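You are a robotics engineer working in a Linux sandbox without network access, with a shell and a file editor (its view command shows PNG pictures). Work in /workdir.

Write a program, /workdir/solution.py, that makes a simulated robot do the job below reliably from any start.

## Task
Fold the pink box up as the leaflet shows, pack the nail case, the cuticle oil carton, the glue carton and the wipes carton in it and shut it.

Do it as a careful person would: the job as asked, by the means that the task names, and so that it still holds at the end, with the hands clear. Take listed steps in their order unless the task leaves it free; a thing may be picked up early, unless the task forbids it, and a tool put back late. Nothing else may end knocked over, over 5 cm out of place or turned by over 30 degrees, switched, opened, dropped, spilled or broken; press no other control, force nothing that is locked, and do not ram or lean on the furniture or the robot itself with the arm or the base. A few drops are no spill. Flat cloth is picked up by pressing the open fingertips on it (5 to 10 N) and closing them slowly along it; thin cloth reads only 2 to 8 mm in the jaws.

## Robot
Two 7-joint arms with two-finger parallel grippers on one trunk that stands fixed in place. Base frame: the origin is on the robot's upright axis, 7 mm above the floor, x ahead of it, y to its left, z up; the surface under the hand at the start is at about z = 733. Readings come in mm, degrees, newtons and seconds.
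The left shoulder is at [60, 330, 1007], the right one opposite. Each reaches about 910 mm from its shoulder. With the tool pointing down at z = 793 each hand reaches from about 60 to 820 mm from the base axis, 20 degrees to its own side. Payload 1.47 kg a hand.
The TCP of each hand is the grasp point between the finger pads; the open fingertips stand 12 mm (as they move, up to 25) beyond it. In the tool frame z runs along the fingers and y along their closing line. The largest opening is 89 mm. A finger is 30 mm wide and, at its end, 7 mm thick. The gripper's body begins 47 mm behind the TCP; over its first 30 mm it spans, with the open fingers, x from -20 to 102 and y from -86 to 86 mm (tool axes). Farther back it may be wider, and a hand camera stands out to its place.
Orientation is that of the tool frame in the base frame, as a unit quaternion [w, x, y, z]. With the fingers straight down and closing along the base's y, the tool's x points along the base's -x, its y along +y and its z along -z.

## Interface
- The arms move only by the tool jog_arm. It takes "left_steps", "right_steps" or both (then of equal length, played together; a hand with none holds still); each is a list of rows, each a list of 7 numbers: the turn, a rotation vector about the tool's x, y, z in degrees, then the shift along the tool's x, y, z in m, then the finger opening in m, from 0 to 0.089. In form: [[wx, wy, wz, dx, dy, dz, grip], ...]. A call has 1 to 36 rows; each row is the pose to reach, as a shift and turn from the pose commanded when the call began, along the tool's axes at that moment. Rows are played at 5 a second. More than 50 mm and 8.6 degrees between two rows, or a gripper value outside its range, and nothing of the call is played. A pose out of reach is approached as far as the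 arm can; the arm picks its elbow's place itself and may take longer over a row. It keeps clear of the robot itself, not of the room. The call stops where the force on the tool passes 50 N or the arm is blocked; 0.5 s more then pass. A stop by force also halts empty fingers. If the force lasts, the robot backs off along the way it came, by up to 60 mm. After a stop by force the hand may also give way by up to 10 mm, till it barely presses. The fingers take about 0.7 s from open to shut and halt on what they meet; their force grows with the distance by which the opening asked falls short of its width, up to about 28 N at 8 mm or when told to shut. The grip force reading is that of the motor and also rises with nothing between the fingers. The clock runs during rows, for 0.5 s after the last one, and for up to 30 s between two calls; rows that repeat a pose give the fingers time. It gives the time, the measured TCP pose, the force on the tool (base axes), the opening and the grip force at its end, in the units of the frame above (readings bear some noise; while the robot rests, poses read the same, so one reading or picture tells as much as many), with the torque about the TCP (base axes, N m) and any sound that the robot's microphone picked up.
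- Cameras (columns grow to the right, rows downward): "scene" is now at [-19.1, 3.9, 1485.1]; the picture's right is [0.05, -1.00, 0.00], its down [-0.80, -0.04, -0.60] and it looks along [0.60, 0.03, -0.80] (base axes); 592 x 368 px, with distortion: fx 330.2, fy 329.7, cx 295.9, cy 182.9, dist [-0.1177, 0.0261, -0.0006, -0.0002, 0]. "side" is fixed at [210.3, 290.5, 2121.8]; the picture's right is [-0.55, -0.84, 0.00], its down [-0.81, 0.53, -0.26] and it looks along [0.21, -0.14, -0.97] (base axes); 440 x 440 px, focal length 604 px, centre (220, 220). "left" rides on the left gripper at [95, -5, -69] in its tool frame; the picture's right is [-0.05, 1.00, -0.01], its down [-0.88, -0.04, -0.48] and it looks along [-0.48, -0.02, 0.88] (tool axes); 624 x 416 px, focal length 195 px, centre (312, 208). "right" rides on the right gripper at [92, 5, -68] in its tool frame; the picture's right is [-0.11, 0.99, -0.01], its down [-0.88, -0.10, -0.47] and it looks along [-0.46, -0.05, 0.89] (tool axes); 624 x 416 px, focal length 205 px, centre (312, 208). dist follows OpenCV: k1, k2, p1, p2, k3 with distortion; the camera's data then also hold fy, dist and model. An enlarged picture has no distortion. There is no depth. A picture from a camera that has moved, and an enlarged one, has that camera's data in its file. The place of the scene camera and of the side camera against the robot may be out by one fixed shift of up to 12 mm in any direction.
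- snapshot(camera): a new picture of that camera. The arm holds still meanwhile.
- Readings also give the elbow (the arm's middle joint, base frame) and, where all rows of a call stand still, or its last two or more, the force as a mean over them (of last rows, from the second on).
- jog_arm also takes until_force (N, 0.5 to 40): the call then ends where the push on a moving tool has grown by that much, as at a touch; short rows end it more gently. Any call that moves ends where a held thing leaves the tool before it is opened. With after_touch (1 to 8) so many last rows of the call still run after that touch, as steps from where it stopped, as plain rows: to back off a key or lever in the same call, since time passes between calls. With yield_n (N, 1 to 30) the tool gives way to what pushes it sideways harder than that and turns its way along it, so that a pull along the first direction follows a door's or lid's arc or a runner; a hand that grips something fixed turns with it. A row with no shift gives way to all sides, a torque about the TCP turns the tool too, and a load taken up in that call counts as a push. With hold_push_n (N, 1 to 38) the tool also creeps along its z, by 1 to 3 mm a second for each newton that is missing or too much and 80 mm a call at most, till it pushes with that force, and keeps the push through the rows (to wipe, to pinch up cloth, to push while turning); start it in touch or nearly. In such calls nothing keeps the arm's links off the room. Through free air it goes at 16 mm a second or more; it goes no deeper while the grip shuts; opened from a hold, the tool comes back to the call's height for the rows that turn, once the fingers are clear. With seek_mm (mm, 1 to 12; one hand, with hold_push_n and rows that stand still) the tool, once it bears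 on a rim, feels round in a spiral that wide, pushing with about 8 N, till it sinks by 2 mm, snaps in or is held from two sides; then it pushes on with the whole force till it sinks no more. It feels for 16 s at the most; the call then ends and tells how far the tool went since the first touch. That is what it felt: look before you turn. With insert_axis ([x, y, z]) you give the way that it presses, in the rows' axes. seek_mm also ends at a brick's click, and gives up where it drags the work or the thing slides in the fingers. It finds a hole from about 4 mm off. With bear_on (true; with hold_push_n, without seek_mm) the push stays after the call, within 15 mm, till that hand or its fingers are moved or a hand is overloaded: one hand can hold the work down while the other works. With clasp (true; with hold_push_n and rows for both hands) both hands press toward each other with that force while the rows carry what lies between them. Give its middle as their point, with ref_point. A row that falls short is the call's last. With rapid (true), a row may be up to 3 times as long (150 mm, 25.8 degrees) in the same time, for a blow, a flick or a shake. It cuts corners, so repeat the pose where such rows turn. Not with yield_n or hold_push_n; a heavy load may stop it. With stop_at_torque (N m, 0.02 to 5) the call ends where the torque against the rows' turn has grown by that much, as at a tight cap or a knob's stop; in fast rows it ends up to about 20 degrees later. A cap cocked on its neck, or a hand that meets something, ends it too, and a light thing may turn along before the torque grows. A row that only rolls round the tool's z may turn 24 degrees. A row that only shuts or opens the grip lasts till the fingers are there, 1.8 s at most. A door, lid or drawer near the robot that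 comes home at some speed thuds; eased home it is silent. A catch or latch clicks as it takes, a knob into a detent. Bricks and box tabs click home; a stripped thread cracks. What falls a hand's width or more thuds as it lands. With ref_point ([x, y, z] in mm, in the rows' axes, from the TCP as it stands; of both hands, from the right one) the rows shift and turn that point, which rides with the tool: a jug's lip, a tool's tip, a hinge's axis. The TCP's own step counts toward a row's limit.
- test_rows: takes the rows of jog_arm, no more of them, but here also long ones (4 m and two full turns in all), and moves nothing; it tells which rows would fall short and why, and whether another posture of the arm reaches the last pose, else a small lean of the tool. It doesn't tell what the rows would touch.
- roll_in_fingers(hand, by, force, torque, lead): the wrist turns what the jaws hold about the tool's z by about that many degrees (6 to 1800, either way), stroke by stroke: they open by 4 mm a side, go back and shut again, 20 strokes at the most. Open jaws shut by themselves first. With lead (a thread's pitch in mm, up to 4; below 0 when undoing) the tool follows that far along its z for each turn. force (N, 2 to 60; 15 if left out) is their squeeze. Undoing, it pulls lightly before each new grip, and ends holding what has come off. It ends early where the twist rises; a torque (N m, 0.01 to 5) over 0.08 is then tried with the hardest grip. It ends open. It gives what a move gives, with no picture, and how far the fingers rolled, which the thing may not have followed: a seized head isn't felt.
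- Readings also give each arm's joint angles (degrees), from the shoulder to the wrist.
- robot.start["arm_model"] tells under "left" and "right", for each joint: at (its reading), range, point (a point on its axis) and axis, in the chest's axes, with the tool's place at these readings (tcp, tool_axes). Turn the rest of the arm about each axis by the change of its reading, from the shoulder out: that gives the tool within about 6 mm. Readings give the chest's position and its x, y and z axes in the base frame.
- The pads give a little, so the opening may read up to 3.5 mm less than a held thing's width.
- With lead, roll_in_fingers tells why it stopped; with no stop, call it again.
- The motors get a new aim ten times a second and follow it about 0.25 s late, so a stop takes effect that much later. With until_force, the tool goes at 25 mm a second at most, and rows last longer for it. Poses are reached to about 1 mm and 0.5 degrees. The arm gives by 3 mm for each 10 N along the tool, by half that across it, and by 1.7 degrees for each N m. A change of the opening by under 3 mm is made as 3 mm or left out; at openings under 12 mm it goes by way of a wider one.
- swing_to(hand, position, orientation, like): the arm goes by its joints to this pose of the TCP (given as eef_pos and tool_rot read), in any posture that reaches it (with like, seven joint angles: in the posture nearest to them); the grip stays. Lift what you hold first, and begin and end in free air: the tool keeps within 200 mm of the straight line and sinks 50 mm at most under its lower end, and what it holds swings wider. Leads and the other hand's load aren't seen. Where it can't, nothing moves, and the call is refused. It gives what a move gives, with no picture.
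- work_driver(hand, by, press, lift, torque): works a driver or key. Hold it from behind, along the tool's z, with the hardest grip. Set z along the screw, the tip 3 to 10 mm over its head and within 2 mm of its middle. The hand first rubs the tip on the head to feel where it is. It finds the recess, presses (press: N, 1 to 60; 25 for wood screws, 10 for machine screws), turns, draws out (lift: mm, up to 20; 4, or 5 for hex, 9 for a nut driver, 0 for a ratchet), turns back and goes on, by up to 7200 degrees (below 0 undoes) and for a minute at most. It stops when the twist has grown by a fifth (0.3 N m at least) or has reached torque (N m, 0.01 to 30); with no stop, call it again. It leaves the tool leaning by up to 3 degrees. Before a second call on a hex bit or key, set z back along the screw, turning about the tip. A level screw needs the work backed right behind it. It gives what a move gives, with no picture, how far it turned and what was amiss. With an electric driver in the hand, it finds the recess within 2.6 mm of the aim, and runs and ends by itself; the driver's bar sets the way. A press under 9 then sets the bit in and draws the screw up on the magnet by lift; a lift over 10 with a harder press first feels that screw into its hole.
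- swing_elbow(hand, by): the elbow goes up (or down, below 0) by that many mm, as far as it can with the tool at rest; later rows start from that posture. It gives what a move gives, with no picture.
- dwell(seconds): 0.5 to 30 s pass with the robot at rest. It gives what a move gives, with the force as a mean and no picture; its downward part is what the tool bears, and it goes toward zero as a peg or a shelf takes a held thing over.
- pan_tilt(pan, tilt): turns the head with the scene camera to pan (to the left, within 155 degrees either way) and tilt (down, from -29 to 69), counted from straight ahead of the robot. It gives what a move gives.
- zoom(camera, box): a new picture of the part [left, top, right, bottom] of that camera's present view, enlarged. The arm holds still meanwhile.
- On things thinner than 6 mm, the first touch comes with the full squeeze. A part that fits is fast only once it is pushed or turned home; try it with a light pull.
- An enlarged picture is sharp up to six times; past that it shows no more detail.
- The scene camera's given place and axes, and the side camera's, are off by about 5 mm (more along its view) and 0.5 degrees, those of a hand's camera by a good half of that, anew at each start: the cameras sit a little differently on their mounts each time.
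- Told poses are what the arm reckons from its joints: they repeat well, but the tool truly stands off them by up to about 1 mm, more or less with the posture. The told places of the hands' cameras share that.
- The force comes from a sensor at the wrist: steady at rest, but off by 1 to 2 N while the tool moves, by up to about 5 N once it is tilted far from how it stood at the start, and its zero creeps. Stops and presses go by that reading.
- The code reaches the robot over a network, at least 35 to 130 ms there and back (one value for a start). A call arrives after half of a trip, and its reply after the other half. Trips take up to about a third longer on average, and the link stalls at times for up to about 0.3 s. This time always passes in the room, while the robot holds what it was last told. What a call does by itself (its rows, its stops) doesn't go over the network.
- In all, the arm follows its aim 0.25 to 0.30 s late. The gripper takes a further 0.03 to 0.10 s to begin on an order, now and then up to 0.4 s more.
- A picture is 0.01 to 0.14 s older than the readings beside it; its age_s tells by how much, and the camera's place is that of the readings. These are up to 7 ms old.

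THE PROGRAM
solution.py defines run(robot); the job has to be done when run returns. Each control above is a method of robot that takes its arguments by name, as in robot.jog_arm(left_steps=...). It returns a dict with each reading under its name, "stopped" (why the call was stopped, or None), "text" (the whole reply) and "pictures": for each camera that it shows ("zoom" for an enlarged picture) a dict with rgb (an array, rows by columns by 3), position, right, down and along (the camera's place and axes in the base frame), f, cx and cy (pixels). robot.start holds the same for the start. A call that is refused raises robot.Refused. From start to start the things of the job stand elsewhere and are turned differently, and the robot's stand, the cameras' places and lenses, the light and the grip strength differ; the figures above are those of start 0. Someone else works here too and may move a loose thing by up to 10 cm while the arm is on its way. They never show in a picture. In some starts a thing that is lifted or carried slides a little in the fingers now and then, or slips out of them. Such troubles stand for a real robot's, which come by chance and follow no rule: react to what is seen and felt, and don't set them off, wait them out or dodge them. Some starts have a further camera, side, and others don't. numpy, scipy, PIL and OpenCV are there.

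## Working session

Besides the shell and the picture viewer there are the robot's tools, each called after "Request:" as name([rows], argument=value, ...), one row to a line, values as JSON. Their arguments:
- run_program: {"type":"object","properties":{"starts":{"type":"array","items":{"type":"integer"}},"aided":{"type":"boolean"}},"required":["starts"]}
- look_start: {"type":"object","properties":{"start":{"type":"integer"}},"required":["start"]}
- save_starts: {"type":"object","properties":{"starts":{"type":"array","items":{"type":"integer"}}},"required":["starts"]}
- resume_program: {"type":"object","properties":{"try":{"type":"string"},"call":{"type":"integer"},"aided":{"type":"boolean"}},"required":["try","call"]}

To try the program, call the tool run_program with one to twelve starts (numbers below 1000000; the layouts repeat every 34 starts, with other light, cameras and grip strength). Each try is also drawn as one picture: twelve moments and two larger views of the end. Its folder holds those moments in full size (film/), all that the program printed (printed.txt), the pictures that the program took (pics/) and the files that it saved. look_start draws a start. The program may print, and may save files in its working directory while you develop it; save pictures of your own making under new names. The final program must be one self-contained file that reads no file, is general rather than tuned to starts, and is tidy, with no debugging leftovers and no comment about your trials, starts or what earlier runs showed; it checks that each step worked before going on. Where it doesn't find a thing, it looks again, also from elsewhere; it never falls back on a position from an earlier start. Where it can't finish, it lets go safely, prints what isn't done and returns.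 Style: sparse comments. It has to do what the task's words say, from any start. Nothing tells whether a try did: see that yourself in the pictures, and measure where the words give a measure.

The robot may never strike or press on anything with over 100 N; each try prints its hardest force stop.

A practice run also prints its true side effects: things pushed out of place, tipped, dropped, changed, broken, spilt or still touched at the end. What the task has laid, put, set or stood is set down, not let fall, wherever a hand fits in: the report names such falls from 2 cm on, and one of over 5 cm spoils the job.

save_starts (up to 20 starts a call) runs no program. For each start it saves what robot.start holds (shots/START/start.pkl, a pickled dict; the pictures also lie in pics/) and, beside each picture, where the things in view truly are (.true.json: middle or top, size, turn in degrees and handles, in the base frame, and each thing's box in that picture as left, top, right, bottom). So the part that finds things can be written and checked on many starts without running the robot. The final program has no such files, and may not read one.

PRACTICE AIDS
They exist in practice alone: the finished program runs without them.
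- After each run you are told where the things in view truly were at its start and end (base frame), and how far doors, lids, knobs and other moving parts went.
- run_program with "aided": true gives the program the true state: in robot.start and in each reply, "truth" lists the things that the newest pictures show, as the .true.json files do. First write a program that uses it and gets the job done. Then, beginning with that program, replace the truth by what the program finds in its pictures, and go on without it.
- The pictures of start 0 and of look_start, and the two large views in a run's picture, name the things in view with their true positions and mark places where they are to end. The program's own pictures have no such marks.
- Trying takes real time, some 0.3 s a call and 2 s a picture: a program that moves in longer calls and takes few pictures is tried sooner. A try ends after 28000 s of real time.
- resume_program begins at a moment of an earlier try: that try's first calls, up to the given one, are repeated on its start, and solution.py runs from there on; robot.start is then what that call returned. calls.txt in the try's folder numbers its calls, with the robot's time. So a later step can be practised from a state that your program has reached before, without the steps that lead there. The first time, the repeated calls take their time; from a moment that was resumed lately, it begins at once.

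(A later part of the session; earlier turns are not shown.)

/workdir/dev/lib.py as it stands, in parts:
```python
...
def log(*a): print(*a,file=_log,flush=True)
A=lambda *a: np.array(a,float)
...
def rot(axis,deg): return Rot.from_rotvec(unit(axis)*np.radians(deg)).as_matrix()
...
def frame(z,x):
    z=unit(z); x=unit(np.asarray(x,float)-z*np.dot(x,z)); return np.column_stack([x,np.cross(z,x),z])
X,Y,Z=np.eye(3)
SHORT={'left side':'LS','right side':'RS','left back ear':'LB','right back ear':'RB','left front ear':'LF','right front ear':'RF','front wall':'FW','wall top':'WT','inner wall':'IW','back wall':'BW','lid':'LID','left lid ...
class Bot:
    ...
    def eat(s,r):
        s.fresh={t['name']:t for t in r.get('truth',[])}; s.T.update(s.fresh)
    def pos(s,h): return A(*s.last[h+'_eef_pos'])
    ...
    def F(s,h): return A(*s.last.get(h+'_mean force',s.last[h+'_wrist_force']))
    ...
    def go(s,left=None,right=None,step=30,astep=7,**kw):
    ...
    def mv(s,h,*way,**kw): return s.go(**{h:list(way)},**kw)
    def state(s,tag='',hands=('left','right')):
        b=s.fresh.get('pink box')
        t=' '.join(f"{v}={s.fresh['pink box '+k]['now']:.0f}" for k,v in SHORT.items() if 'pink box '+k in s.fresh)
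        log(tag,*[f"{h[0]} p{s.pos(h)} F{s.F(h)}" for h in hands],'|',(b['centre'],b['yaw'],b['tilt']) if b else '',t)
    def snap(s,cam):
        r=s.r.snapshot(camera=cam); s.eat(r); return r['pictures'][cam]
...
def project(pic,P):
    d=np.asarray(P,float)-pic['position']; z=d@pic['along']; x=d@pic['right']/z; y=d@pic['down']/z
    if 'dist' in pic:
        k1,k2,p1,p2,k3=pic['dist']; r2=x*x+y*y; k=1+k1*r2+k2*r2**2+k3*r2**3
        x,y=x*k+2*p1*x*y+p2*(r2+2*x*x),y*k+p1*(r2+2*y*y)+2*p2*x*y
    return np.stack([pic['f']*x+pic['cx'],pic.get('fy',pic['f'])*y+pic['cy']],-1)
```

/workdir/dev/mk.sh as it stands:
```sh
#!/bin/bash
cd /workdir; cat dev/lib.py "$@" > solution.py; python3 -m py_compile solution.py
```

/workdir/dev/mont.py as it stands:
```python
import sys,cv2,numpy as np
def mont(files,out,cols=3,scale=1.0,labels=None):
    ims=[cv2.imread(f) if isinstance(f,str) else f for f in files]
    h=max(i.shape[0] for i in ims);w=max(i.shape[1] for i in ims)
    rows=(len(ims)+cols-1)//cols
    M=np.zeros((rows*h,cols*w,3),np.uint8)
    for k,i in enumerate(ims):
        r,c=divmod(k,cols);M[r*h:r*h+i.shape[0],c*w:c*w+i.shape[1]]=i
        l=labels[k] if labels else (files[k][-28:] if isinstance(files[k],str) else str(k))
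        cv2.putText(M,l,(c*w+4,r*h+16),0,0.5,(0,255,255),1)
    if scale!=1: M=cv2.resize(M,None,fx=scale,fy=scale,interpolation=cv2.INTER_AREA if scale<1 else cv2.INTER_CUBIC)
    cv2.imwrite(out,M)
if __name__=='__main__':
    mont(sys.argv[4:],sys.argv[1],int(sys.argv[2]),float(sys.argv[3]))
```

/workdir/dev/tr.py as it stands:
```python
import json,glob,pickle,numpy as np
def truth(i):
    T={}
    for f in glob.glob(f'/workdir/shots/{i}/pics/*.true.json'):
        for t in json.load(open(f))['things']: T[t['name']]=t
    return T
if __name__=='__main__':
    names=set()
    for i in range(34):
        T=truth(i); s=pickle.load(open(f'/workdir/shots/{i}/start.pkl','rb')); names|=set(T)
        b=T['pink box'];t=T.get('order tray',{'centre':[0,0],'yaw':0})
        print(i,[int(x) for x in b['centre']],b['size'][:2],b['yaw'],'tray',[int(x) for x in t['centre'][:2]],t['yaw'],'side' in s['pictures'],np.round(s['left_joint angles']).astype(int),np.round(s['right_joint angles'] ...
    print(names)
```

View /workdir/v/a.png

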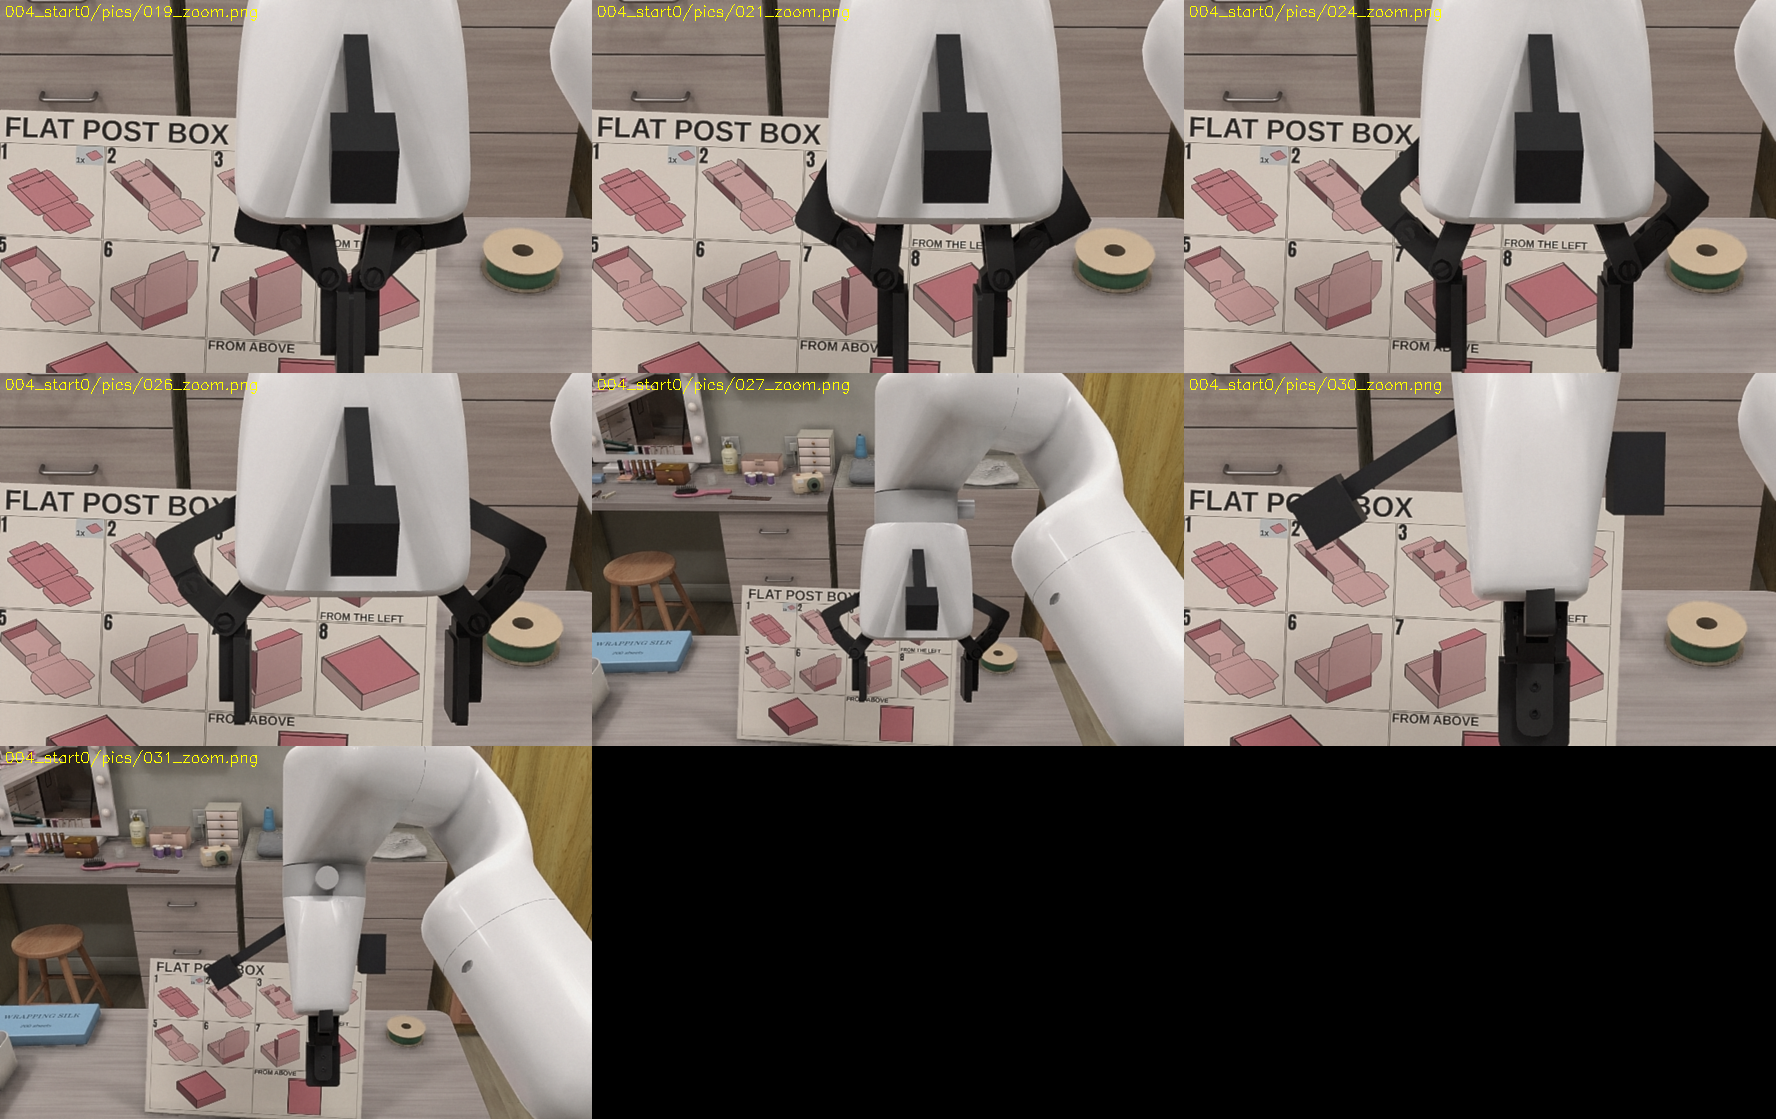

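```bash
cd /workdir; cat > dev/rect.py <<'E'
import sys,os; sys.path.insert(0,'/workdir/dev'); os.chdir('/tmp')
from lib import *
os.chdir('/workdir')
from tr import truth
# average true geometry in the box frame
acc={}
for i in range(34):
    T=truth(i); b=T['pink box']; 
    P=[(n,k,np.array(t[k]).reshape(-1)[:3]) for n,t in T.items() if n.startswith('pink box ') for k in('centre','pivot','handles','top') if k in t]
    yaw=b['yaw']; c=np.array(b['centre']); R=rot(Z,yaw)
    num=den=0
    for n,k,p in P:
        q=R.T@(p-c)
        if n[9:] in('lid','lid flap','inner wall','wall top','front wall','back wall'): num+=-q[0]*q[1]; den+=q[1]**2
    R=rot(Z,yaw+np.degrees(num/den))
    for n,k,p in P: acc.setdefault((n[9:],k),[]).append(R.T@(p-c))
for k in sorted(acc): print(k,np.mean(acc[k],0),len(acc[k]))
pics=pickle.load(open('runs/004_start0/blank.pkl','rb'))
c=A(547,198,735.5); Rb=rot(Z,23.2); s=3
vv,uu=np.meshgrid(np.arange(-220,380,1/s),np.arange(-150,150,1/s))
P=c+np.stack([uu,vv,0*uu],-1)@Rb.T
out=np.zeros(uu.shape+(3,),np.uint8); best=np.full(uu.shape,1e9)
for p in pics:
    m=project(p,P).astype(np.float32); H,W=p['rgb'].shape[:2]
    d=np.maximum(abs(m[...,0]-W/2)/W,abs(m[...,1]-H/2)/H)
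    im=cv2.remap(p['rgb'][...,::-1],m[...,0],m[...,1],cv2.INTER_CUBIC); k=d<best; out[k]=im[k]; best[k]=d[k]
for v in range(-220,380,20): cv2.line(out,((v+220)*s,0),((v+220)*s,12),(255,0,0)); cv2.putText(out,str(v),((v+220)*s-14,24),0,0.4,(255,0,0))
for u in range(-140,150,20): cv2.putText(out,str(u),(0,(u+150)*s+4),0,0.4,(255,0,0))
for v in range(-220,380,20):
    for u in range(-140,150,20): cv2.circle(out,((v+220)*s,(u+150)*s),1,(255,0,0),-1)
cv2.imwrite('v/a.png',out)
E
python3 dev/rect.py
```

```text
('back wall', 'centre') [ -0.1 115.8   0. ] 33
('back wall', 'pivot') [-0.2 91.7  0. ] 33
('front wall', 'centre') [  -0.1 -115.7    0. ] 33
('front wall', 'pivot') [  0.  -91.5   0. ] 33
('inner wall', 'centre') [  -0.  -170.1    0. ] 27
('inner wall', 'handles') [  -0.1 -185.6    0. ] 27
('inner wall', 'pivot') [  -0.  -146.4    0. ] 27
('inside', 'top') [-0.1  1.7  1.5] 34
('left back ear', 'centre') [-110.6  115.2    0. ] 31
('left back ear', 'handles') [-100.9  135.8    0. ] 31
('left back ear', 'pivot') [-111.4   88.2    0. ] 31
('left front ear', 'centre') [-110.6 -117.4    0. ] 30
('left front ear', 'handles') [-100.8 -140.3    0. ] 30
('left front ear', 'pivot') [-111.2  -88.2    0. ] 30
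('left lid wing', 'centre') [-100.9  229.4    0. ] 11
('left lid wing', 'handles') [-114.2  240.1    0. ] 11
('left lid wing', 'pivot') [-82.3 226.2   0. ] 11
('left side', 'centre') [-110.8   -0.1    0. ] 34
('left side', 'pivot') [-86.6   0.1   0. ] 34
('lid', 'centre') [ -0.1 226.2   0. ] 9
('lid', 'pivot') [ -0.  139.5   0. ] 9
('lid flap', 'centre') [  0.3 331.8   0. ] 1
('lid flap', 'handles') [ -0.2 344.8   0. ] 1
('lid flap', 'pivot') [  0.4 312.4   0. ] 1
('right back ear', 'centre') [110.5 115.3   0. ] 19
('right back ear', 'handles') [106.2 135.7   0. ] 19
('right back ear', 'pivot') [111.2  88.3   0. ] 19
('right front ear', 'centre') [ 110.5 -117.3    0. ] 24
('right front ear', 'handles') [ 106.2 -140.1    0. ] 24
('right front ear', 'pivot') [111.3 -88.    0. ] 24
('right lid wing', 'centre') [100.5 229.7   0. ] 4
('right lid wing', 'handles') [114.  240.2   0. ] 4
('right lid wing', 'pivot') [ 82.  226.4   0. ] 4
('right side', 'centre') [110.7   0.1   0. ] 31
('right side', 'pivot') [86.5  0.   0. ] 31
('wall top', 'centre') [   0.1 -143.1    0. ] 30
('wall top', 'pivot') [  -0.1 -139.5    0. ] 30
```

View /workdir/v/a.png

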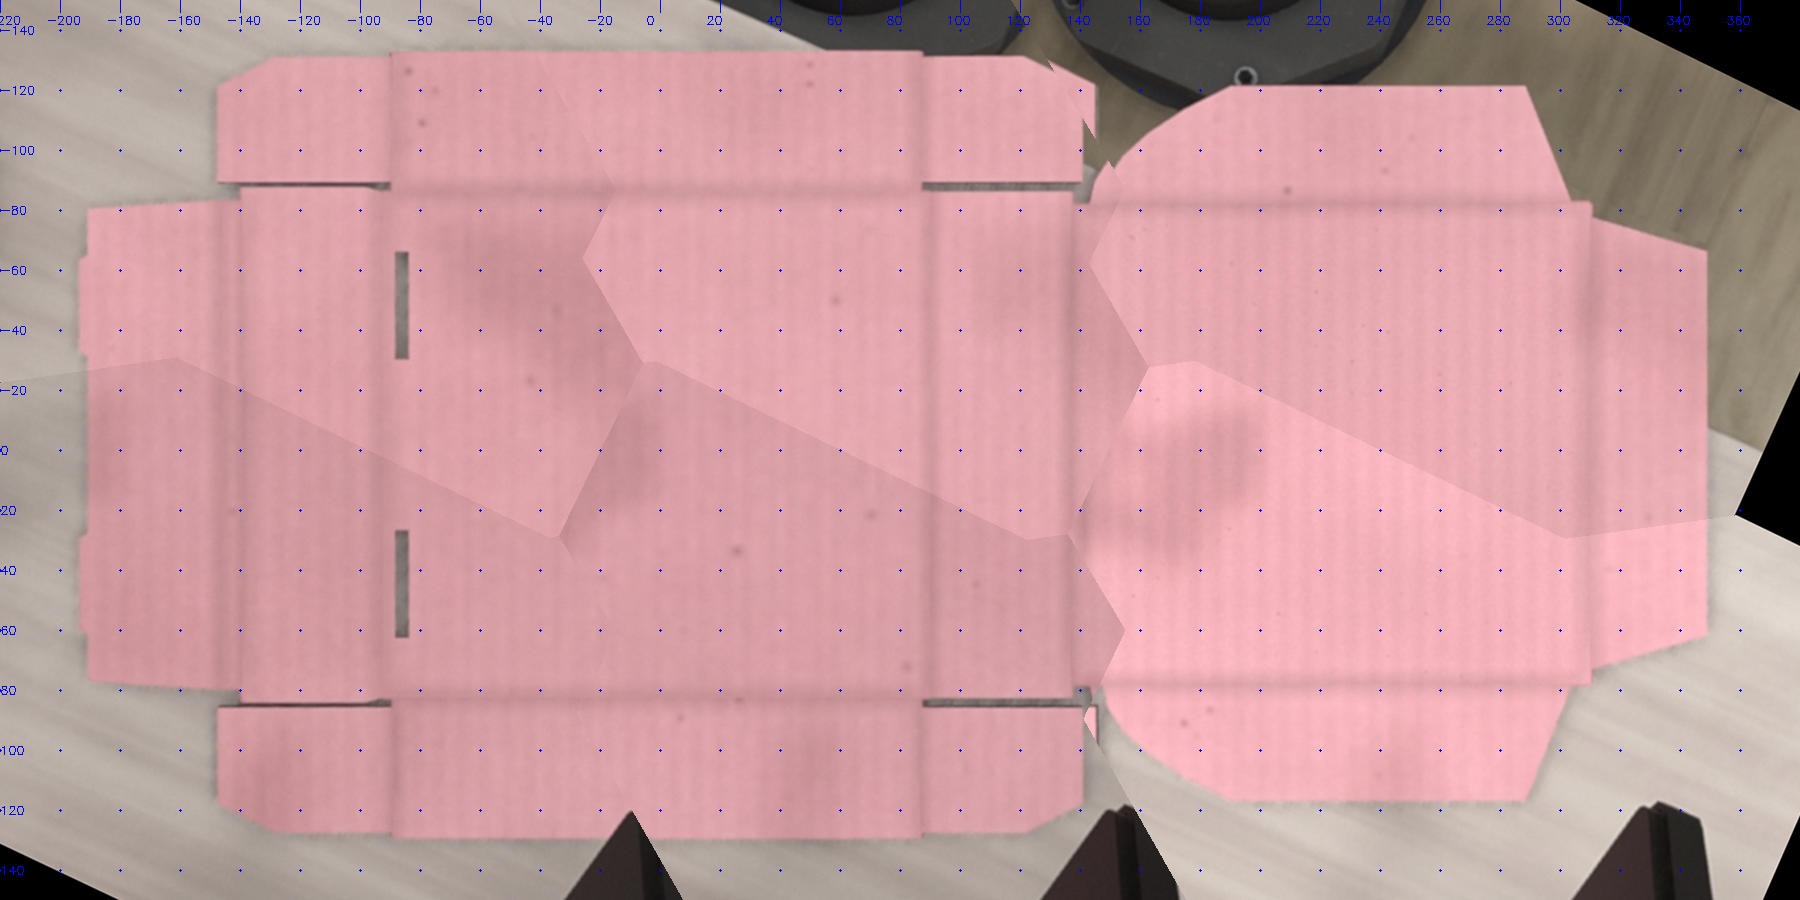

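```bash
cd /workdir
cat > dev/top.py <<'E'
import sys,os; sys.path.insert(0,'/workdir/dev'); os.chdir('/tmp')
from lib import *
os.chdir('/workdir')
from tr import truth
from mont import mont
ims=[];s=4.6
for i in range(34):
    S=pickle.load(open(f'shots/{i}/start.pkl','rb')); z=truth(i)['pink box']['centre'][2]
    yy,xx=np.meshgrid(np.arange(900,-550,-s),np.arange(1100,100,-s))
    p=S['pictures']['scene']; m=project(p,np.stack([xx,yy,0*xx+z],-1)).astype(np.float32)
    im=cv2.remap(p['rgb'][...,::-1],m[...,0],m[...,1],cv2.INTER_LINEAR)
    px=lambda x,y:(int((900-y)/s),int((1100-x)/s))
    for y in(330,-330): cv2.circle(im,px(60,y),int(700/s),(255,0,0))
    cv2.drawMarker(im,px(500,0),(0,0,255),0,8)
    ims.append(im)
mont(ims,'v/a.png',6)
E
python3 dev/top.py
```

```text
(no output)
```

View /workdir/v/a.png

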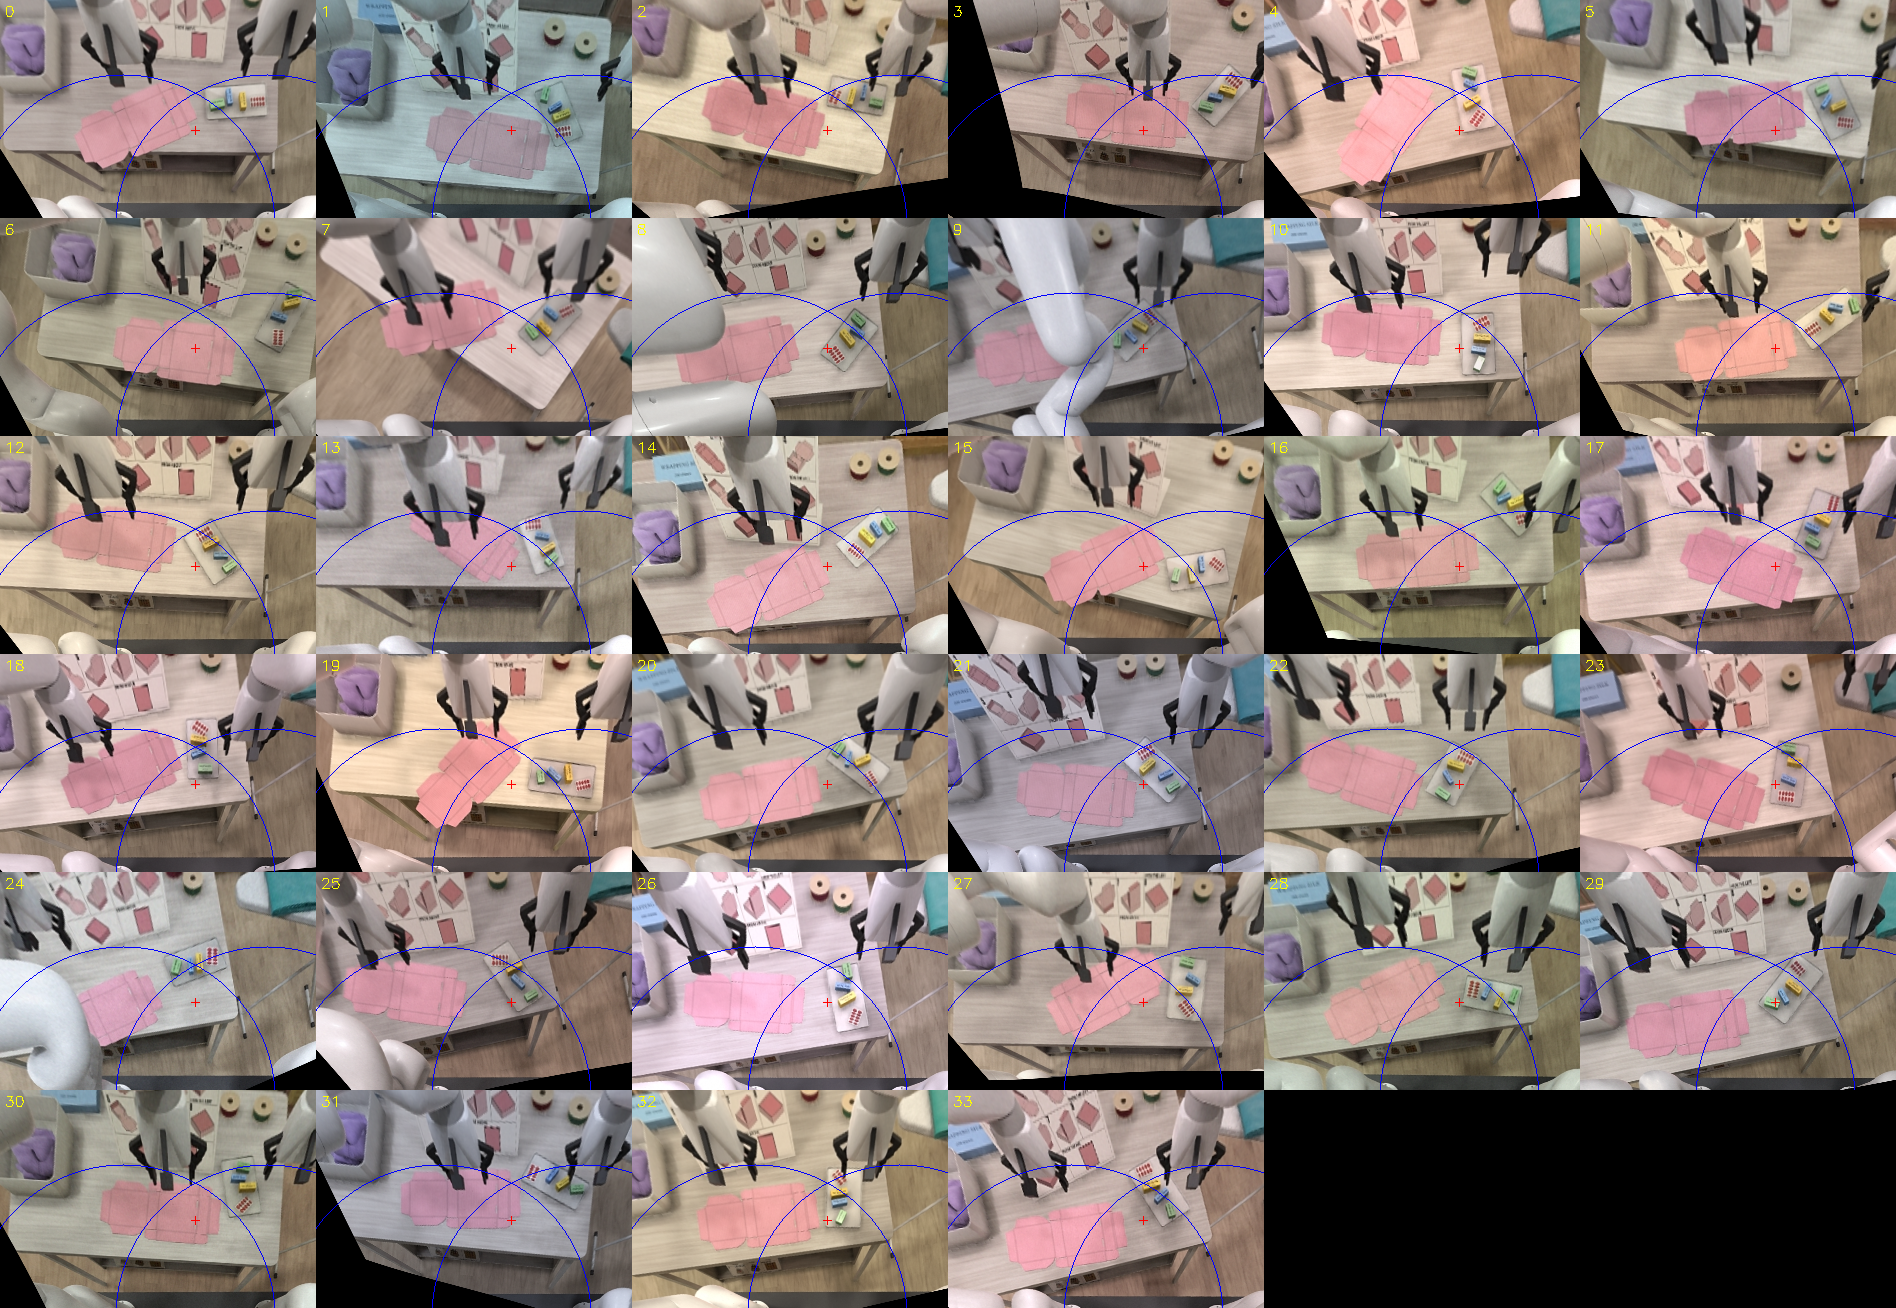

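```bash
cd /workdir; cat >> dev/lib.py <<'E'
def tip(g): return np.sqrt(55**2-(g/2-9)**2)-29.9
PIV={'left side':(-86.5,0),'right side':(86.5,0),'front wall':(0,-91.5),'back wall':(0,91.5)}
def true_box(b):
    T=b.fresh; t=T['pink box']; P=[(0,0)]; Q=[t['centre'][:2]]
    for k,v in PIV.items():
        if 'pink box '+k in T: P.append(v); Q.append(T['pink box '+k]['pivot'][:2])
    P=np.array(P,float); Q=np.array(Q,float); p=P-P.mean(0); q=Q-Q.mean(0)
    yaw=np.degrees(np.arctan2((p[:,0]*q[:,1]-p[:,1]*q[:,0]).sum(),(p*q).sum())) if len(P)>2 else t['yaw']
    yaw=(yaw+t['yaw'])/2
    R=rot(Z,yaw); c=Q.mean(0)-R[:2,:2]@P.mean(0)
    return A(*c,t['foot_top_z'][0]),R
E
cat > dev/e2.py <<'E'
def run(robot):
    b=Bot(robot); c,Rb=true_box(b); W=lambda *p:c+Rb@A(*p); log(c,Rb)
    # right: holder
    Rr=Rb@frame(A(-0.1,0.5,-1),-Y); pr=lambda *p:W(*p)-Rr[:,2]*24.4
    Rl=Rb@frame(A(0.1,0,-1),-X); pl=lambda *p:W(*p)-Rl@A(-15,0,24.4)
    b.go(left=[(pl(-143,30,100),Rl,0),(pl(-143,30,12),)],right=[(pr(30,-40,100),Rr,0),(pr(30,-40,20),)])
    b.state('above')
    b.mv('right',(pr(30,-40,0),),step=2,until_force=3); b.state('touch')
    b.mv('right',(),(),(),(),(),hold_push_n=10,bear_on=True,insert_axis=list(map(float,Rr.T@-Z))); b.state('hold'); log(b.last['text'][:200])
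    b.mv('left',(pl(-143,30,-5),),step=1,until_force=2); b.state('table')
    loc=lambda:Rb.T@(b.pos('left')+b.R('left')@A(-15,0,24.4)-c)
    log(loc())
    Rl=Rb@frame(A(0.0,0,-1),-X)
    b.mv('left',(pl(-143,30,8),Rl)); b.mv('left',(pl(-143,30,-5),),step=1,until_force=2); b.state('table'); log(loc())
    z=loc()[2]
    for dz in(0,0.3,0.6,0.9): b.mv('left',(pl(-143,30,z+dz),),(),()); b.state(f'{dz} {loc()}')
    z+=0.6
    for u in np.arange(-138,-132,0.5):
        b.mv('left',(pl(u,30,z),),(),()); b.state(f'{u} {loc()}')
        if b.F('left')[0]<-4: break
    r=-86.5-u
    for a in(2,4,7,10,15,20,30):
        u1=-86.5-r*np.cos(np.radians(a)); z1=z+r*np.sin(np.radians(a))
        b.mv('left',(pl(u1,30,z1),),(),()); b.state(f'{a} {loc()}')
    b.snap('left')
    for u in(-122,-116,-110,-104,-110,-120,-130,-98,-92,-88,-92,-98,-104,-110,-120,-84,-80,-76,-84,-92,-110,-72,-68,-76,-84,-92,-110):
        b.mv('left',(pl(u,30,z1),),(),(),(),step=5); b.state(f'{u} {loc()}')
    for t in(2,5,20):
        b.last=robot.dwell(seconds=t); b.eat(b.last); b.state('dwell')
    b.snap('left')
E
dev/mk.sh dev/e2.py
```

```text
(no output)
```

Request:
run_program(starts=[30], aided=true)

```text
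start 30: the program ran to its end; ended at 114 s after 61 calls; force stops 0; side effects: none; picture: runs/005_start30/film.png
truly, at the start (base frame, mm): pink box middle [526.0, 77.0, 742.0], turned -6.0 degrees; nail case middle [557.0, -225.0, 754.0], turned -135.0 degrees; pink box inside top [526.0, 79.0, 743.0], turned -6.0 degrees; cuticle oil carton middle [627.0, -237.0, 756.0], turned 93.0 degrees; glue carton middle [668.0, -198.0, 755.0], turned 85.0 degrees; wipes carton middle [720.0, -221.0, 753.0], turned 78.0 degrees; pink box left side middle [415.0, 88.0, 742.0], turned to 0.0 degrees (shut 90.0, open 0.0); pink box left front ear middle [404.0, -29.0, 742.0], turned to -0.0 degrees (shut 90.0, open 0.0); pink box inner wall middle [509.0, -92.0, 742.0], turned to 0.0 degrees (shut 90.0, open 0.0); order tray middle [642.0, -213.0, 745.0], turned 8.0 degrees; pink box wall top middle [512.0, -65.0, 742.0], turned to -0.0 degrees (shut 90.0, open 0.0); pink box left back ear middle [427.0, 203.0, 742.0], turned to 0.0 degrees (shut 90.0, open 0.0); pink box front wall middle [514.0, -38.0, 742.0], turned to -0.0 degrees (shut 90.0, open 0.0); pink box back wall middle [537.0, 192.0, 742.0], turned to -0.0 degrees (shut 90.0, open 0.0); pink box right front ear middle [624.0, -51.0, 742.0], turned to -0.0 degrees (shut 90.0, open 0.0); pink box right side middle [636.0, 66.0, 742.0], turned to 0.0 degrees (shut 90.0, open 0.0)
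truly, at the end (base frame, mm): pink box middle [529.0, 77.0, 742.0], turned -5.0 degrees; nail case middle [557.0, -225.0, 754.0], turned -135.0 degrees; pink box inside top [529.0, 79.0, 743.0], turned -5.0 degrees; cuticle oil carton middle [627.0, -237.0, 756.0], turned 93.0 degrees; glue carton middle [668.0, -198.0, 755.0], turned 85.0 degrees; wipes carton middle [720.0, -221.0, 753.0], turned 78.0 degrees; pink box left side middle [419.0, 87.0, 742.0], turned to -0.0 degrees (shut 90.0, open 0.0); pink box left back ear middle [430.0, 202.0, 742.0], turned to 0.0 degrees (shut 90.0, open 0.0); pink box front wall middle [518.0, -38.0, 742.0], turned to 0.0 degrees (shut 90.0, open 0.0); pink box wall top middle [515.0, -66.0, 742.0], turned to -0.0 degrees (shut 90.0, open 0.0); pink box inner wall middle [513.0, -92.0, 742.0], turned to -0.0 degrees (shut 90.0, open 0.0); pink box right front ear middle [628.0, -50.0, 742.0], turned to 0.0 degrees (shut 90.0, open 0.0); pink box left front ear middle [408.0, -30.0, 742.0], turned to 0.0 degrees (shut 90.0, open 0.0); pink box back wall middle [540.0, 192.0, 742.0], turned to -0.0 degrees (shut 90.0, open 0.0); pink box right side middle [639.0, 67.0, 742.0], turned to -0.0 degrees (shut 90.0, open 0.0); pink box left lid wing middle [450.0, 315.0, 742.0], turned to 0.0 degrees (shut 90.0, open 0.0)
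truly, parts that move: pink box left side turns from 90 (shut) to 0 (open) degrees: 0 at the start, 0 to 0 on the way, -0 at the end; pink box left front ear turns from 90 (shut) to 0 (open) degrees: -0 at the start, -0 to -0 on the way, 0 at the end; pink box inner wall turns from 90 (shut) to 0 (open) degrees: 0 at the start, 0 to 0 on the way, -0 at the end; pink box wall top turns from 90 (shut) to 0 (open) degrees: -0 at the start, -0 to -0 on the way, -0 at the end; pink box left back ear turns from 90 (shut) to 0 (open) degrees: 0 at the start, 0 to 0 on the way, 0 at the end; pink box front wall turns from 90 (shut) to 0 (open) degrees: -0 at the start, -0 to -0 on the way, 0 at the end; pink box back wall turns from 90 (shut) to 0 (open) degrees: -0 at the start, -0 to -0 on the way, -0 at the end; pink box right front ear turns from 90 (shut) to 0 (open) degrees: -0 at the start, -0 to -0 on the way, 0 at the end
```

```bash
cd /workdir; cat $(ls -d runs/* | tail -1)/log.txt | sed 's/ r p\[[^]]*\]//; s/\.0\([],]\)/\1/g; s/ [A-Z]*=-\?0//g'
```

```text
[526.   77.2 740. ] [[ 1.   0.1  0. ]
 [-0.1  1.   0. ]
 [ 0.   0.   1. ]]
above l p[369.4 123.6 774.5] F[ 0.   0.  -0.1] F[0.4 0.5 0. ] | ([526, 77, 742], -6, 0)
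touch l p[369.3 123.2 774.7] F[ 0.   0.1 -0.2] F[0.2 0.3 0.3] | ([526, 77, 742], -6, 0)
hold l p[369.3 123.2 774.7] F[-0.   0.1 -0.2] F[0.5 0.3 0.4] | ([526, 77, 742], -6, 0)
time_s: 6.8
left_eef_pos: [369.3, 123.2, 774.7]
left_tool_rot: [0.051, 0.052, 0.997, -0.004]
left_wrist_force: [0, 0, -0.2]
left_mean force: [-0.01, 0.08, -0.2]
left_ft_torque: [0, 0, 0]
lef
  stopped: stopped in row 11 (left hand): the force on the tool changed by as much as was asked; the commanded pose now lies on the row's line, as far along as the tool got
table l p[369.2 123.  766. ] F[0.  0.1 0. ] F[0.5 0.5 0.3] | ([526, 77, 742], -6, 0)
[-143.2   29.5    3.3]
  stopped: stopped in row 10 (left hand): the force on the tool changed by as much as was asked; the commanded pose now lies on the row's line, as far along as the tool got
table l p[372.3 123.  764.8] F[-0.1  0.3 -0.3] F[0.7 0.2 0.7] | ([526, 77, 742], -6, 0)
[-142.6   30.     0.4]
0 [-142.6   30.     0.4] l p[372.3 123.  764.8] F[-0.2  0.3 -0.3] F[ 0.6  0.1 -0.1] | ([526, 77, 742], -6, 0)
0.3 [-142.5   29.9    0.4] l p[372.3 122.9 764.8] F[-0.2  0.3 -0.3] F[ 0.6  0.1 -0.1] | ([526, 77, 742], -6, 0)
0.6 [-142.5   29.9    0.4] l p[372.3 122.9 764.8] F[-0.2  0.3 -0.3] F[ 0.6  0.1 -0.1] | ([526, 77, 742], -6, 0)
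0.9 [-142.4   30.2    1.1] l p[372.5 123.2 765.5] F[-0.2  0.2 -0.2] F[ 0.6  0.1 -0.1] | ([526, 77, 742], -6, 0)
-138.0 [-138.1   30.3    0.2] l p[376.8 122.8 764.6] F[-0.1  0.2  0. ] F[ 0.5  0.1 -0.1] | ([526, 77, 742], -6, 0)
-137.5 [-138.2   30.2    0.2] l p[376.7 122.8 764.6] F[-0.1  0.1 -0.3] F[ 0.5  0.1 -0.1] | ([526, 77, 742], -6, 0)
-137.0 [-136.8   30.3    0.1] l p[378.1 122.7 764.5] F[-0.2  0.1 -0.1] F[ 0.6  0.2 -0.1] | ([526, 77, 742], -6, 0)
-136.5 [-136.8   30.3    0.1] l p[378.1 122.7 764.5] F[-0.3  0.1 -0.1] F[ 0.6  0.1 -0.1] | ([526, 77, 742], -6, 0)
-136.0 [-135.9   30.3    0.3] l p[378.9 122.6 764.7] F[-0.2 -0.1 -0.1] F[ 0.6  0.1 -0.1] | ([526, 77, 742], -6, 0)
-135.5 [-135.9   30.3    0.3] l p[378.9 122.6 764.7] F[-0.3 -0.1 -0.1] F[ 0.6  0.1 -0.1] | ([526, 77, 742], -6, 0)
-135.0 [-134.8   30.2    0.2] l p[380.  122.4 764.6] F[-0.2 -0.   0. ] F[ 0.6  0.1 -0.1] | ([526, 77, 742], -6, 0)
-134.5 [-134.8   30.2    0.2] l p[380.  122.4 764.6] F[-0.2 -0.1  0. ] F[ 0.6  0.2 -0.1] | ([526, 77, 742], -6, 0)
-134.0 [-133.9   30.4    0.1] l p[380.9 122.5 764.5] F[-0.4  0.1 -0. ] F[ 0.6  0.1 -0.1] | ([527, 77, 742], -6, 0)
-133.5 [-134.    30.4    0.1] l p[380.8 122.5 764.5] F[-0.3  0.1 -0. ] F[ 0.6  0.1 -0.1] | ([527, 77, 742], -6, 0)
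-133.0 [-132.8   30.4    0.2] l p[382.  122.4 764.6] F[-0.3  0.1 -0.1] F[ 0.6  0.1 -0.1] | ([528, 77, 742], -5, 0)
-132.5 [-132.9   30.4    0.2] l p[381.9 122.4 764.6] F[-0.3  0.1 -0.2] F[ 0.6  0.1 -0.1] | ([528, 77, 742], -5, 0)
2 [-131.9   30.6    2.2] l p[383.  122.5 766.6] F[-0.4  0.3 -0.3] F[ 0.6  0.1 -0.1] | ([529, 77, 742], -5, 0)
4 [-131.9   30.6    3.3] l p[383.  122.5 767.7] F[-0.3  0.1 -0.2] F[ 0.5  0.1 -0.1] | ([529, 77, 742], -5, 0)
7 [-132.2   30.6    6.4] l p[382.7 122.5 770.8] F[-0.3 -0.1  0.1] F[ 0.6  0.1 -0.1] | ([529, 77, 742], -5, 0)
10 [-131.8   30.6    8.7] l p[383.1 122.5 773.1] F[-0.2 -0.2  0.1] F[ 0.6  0.1 -0.1] | ([529, 77, 742], -5, 0)
15 [-130.9   30.5   12.8] l p[383.9 122.3 777.2] F[-0.3  0.2 -0.3] F[ 0.5  0.2 -0.1] | ([529, 77, 742], -5, 0)
20 [-129.8   30.6   16. ] l p[385.  122.3 780.4] F[-0.2  0.4 -0. ] F[ 0.5  0.1 -0.2] | ([529, 77, 742], -5, 0)
30 [-125.8   30.4   24. ] l p[389.  121.7 788.4] F[-0.3  0.3 -0.1] F[ 0.5  0.1 -0.2] | ([529, 77, 742], -5, 0)
-122 [-121.6   30.7   23.7] l p[393.2 121.6 788.1] F[-0.4  0.1 -0.2] F[ 0.5  0.2 -0.2] | ([529, 77, 742], -5, 0)
-116 [-116.    30.6   23.8] l p[398.8 120.9 788.2] F[ 0.1 -0.3 -0.2] F[ 0.6  0.1 -0.1] | ([529, 77, 742], -5, 0)
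-110 [-110.2   30.3   23.8] l p[404.5 120.  788.2] F[-0.2  0.2 -0.2] F[ 0.6  0.1 -0.1] | ([529, 77, 742], -5, 0)
-104 [-103.8   30.7   23.9] l p[410.9 119.8 788.3] F[-0.1  0.1 -0.3] F[ 0.6  0.1 -0.1] | ([529, 77, 742], -5, 0)
-110 [-109.6   30.6   23.6] l p[405.1 120.3 788. ] F[-0.1  0.  -0.3] F[ 0.6  0.2 -0.1] | ([529, 77, 742], -5, 0)
-120 [-119.7   30.5   23.7] l p[395.1 121.2 788.1] F[-0.1  0.4 -0.1] F[ 0.6  0.1 -0.1] | ([529, 77, 742], -5, 0)
-130 [-129.8   30.7   23.7] l p[385.1 122.4 788.1] F[-0.2  0.3  0.1] F[ 0.6  0.1 -0.1] | ([529, 77, 742], -5, 0)
-98 [-97.9  31.   23.6] l p[416.8 119.5 788. ] F[ 0.1  0.2 -0.2] F[ 0.6  0.1 -0.1] | ([529, 77, 742], -5, 0)
-92 [-92.2  30.6  23.7] l p[422.5 118.5 788.1] F[-0.2  0.2  0. ] F[ 0.6  0.1 -0.1] | ([529, 77, 742], -5, 0)
-88 [-87.9  30.4  23.5] l p[426.7 117.9 787.9] F[-0.3 -0.1 -0.2] F[ 0.6  0.1 -0.1] | ([529, 77, 742], -5, 0)
-92 [-92.1  30.5  23.6] l p[422.5 118.4 788. ] F[-0.3 -0.1 -0.3] F[ 0.6  0.1 -0.2] | ([529, 77, 742], -5, 0)
-98 [-97.9  30.3  23.6] l p[416.8 118.8 788. ] F[-0.3  0.2 -0.3] F[ 0.6  0.1 -0.2] | ([529, 77, 742], -5, 0)
-104 [-103.7   30.5   23.6] l p[411.  119.6 788. ] F[-0.  -0.   0.1] F[ 0.5  0.1 -0.2] | ([529, 77, 742], -5, 0)
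-110 [-109.5   30.3   23.3] l p[405.2 120.  787.7] F[-0.1  0.   0.1] F[ 0.6  0.1 -0.2] | ([529, 77, 742], -5, 0)
-120 [-119.9   30.1   23.5] l p[394.8 120.8 787.9] F[ 0.1  0.1 -0.2] F[ 0.6  0.1 -0.2] | ([529, 77, 742], -5, 0)
-84 [-84.3  30.6  24. ] l p[430.3 117.7 788.4] F[-0.2  0.1 -0.1] F[ 0.5  0.1 -0.2] | ([529, 77, 742], -5, 0)
-80 [-80.2  30.7  23.9] l p[434.4 117.4 788.3] F[-0.1  0.3 -0.1] F[ 0.5  0.1 -0.2] | ([529, 77, 742], -5, 0)
-76 [-75.9  30.8  23.9] l p[438.7 117.  788.3] F[-0.1  0.  -0.2] F[ 0.5  0.1 -0.2] | ([529, 77, 742], -5, 0)
-84 [-83.8  30.8  23.6] l p[430.8 117.8 788. ] F[-0.3  0.3 -0.2] F[ 0.6  0.1 -0.2] | ([529, 77, 742], -5, 0)
-92 [-91.9  30.3  23.7] l p[422.7 118.2 788.1] F[-0.2  0.3 -0.2] F[ 0.5  0.1 -0.2] | ([529, 77, 742], -5, 0)
-110 [-109.9   30.2   23.4] l p[404.8 119.9 787.8] F[ 0.1  0.  -0. ] F[ 0.6  0.1 -0.2] | ([529, 77, 742], -5, 0)
-72 [-72.2  30.2  23.2] l p[442.3 116.1 787.6] F[ 0.   0.2 -0.2] F[ 0.5  0.1 -0.2] | ([529, 77, 742], -5, 0)
-68 [-67.8  30.2  23.2] l p[446.7 115.6 787.6] F[ 0.2  0.3 -0.2] F[ 0.5  0.1 -0.1] | ([529, 77, 742], -5, 0)
-76 [-75.7  30.3  23.3] l p[438.8 116.5 787.7] F[-0.   0.3 -0.2] F[ 0.5  0.1 -0.2] | ([529, 77, 742], -5, 0)
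-84 [-84.1  30.3  24. ] l p[430.5 117.4 788.4] F[-0.3  0.2 -0.1] F[ 0.5  0.1 -0.2] | ([529, 77, 742], -5, 0)
-92 [-91.6  30.3  24.2] l p[423.  118.1 788.6] F[-0.2  0.3 -0.2] F[ 0.5  0.1 -0.2] | ([529, 77, 742], -5, 0)
-110 [-109.6   30.6   23.7] l p[405.1 120.3 788.1] F[-0.1  0.4 -0.1] F[ 0.5  0.1 -0.1] | ([529, 77, 742], -5, 0)
dwell l p[405.1 120.3 788.1] F[ 0.   0.4 -0.1] F[ 0.5  0.1 -0.1] | ([529, 77, 742], -5, 0)
dwell l p[405.1 120.3 788.1] F[ 0.   0.4 -0.1] F[ 0.5  0.1 -0.1] | ([529, 77, 742], -5, 0)
dwell l p[405.1 120.3 788.1] F[-0.   0.4 -0. ] F[ 0.6  0.1 -0.1] | ([529, 77, 742], -5, 0)
```

```bash
cd /workdir; d=$(ls -d runs/* | tail -1); grep -E "^(above|touch|hold)" $d/log.txt | cut -c1-110;  python3 dev/mont.py v/a.png 2 1 $d/film/02* $(ls $d/pics/*left.png | tail -1)
```

```text
above l p[369.4 123.6 774.5] F[ 0.   0.  -0.1] r p[531.8 -29.5 890.7] F[0.4 0.5 0. ] | ([526.0, 77.0, 742.0], 
touch l p[369.3 123.2 774.7] F[ 0.   0.1 -0.2] r p[531.1 -33.2 871.1] F[0.2 0.3 0.3] | ([526.0, 77.0, 742.0], 
hold l p[369.3 123.2 774.7] F[-0.   0.1 -0.2] r p[530.4 -35.4 858.9] F[0.5 0.3 0.4] | ([526.0, 77.0, 742.0], -
```

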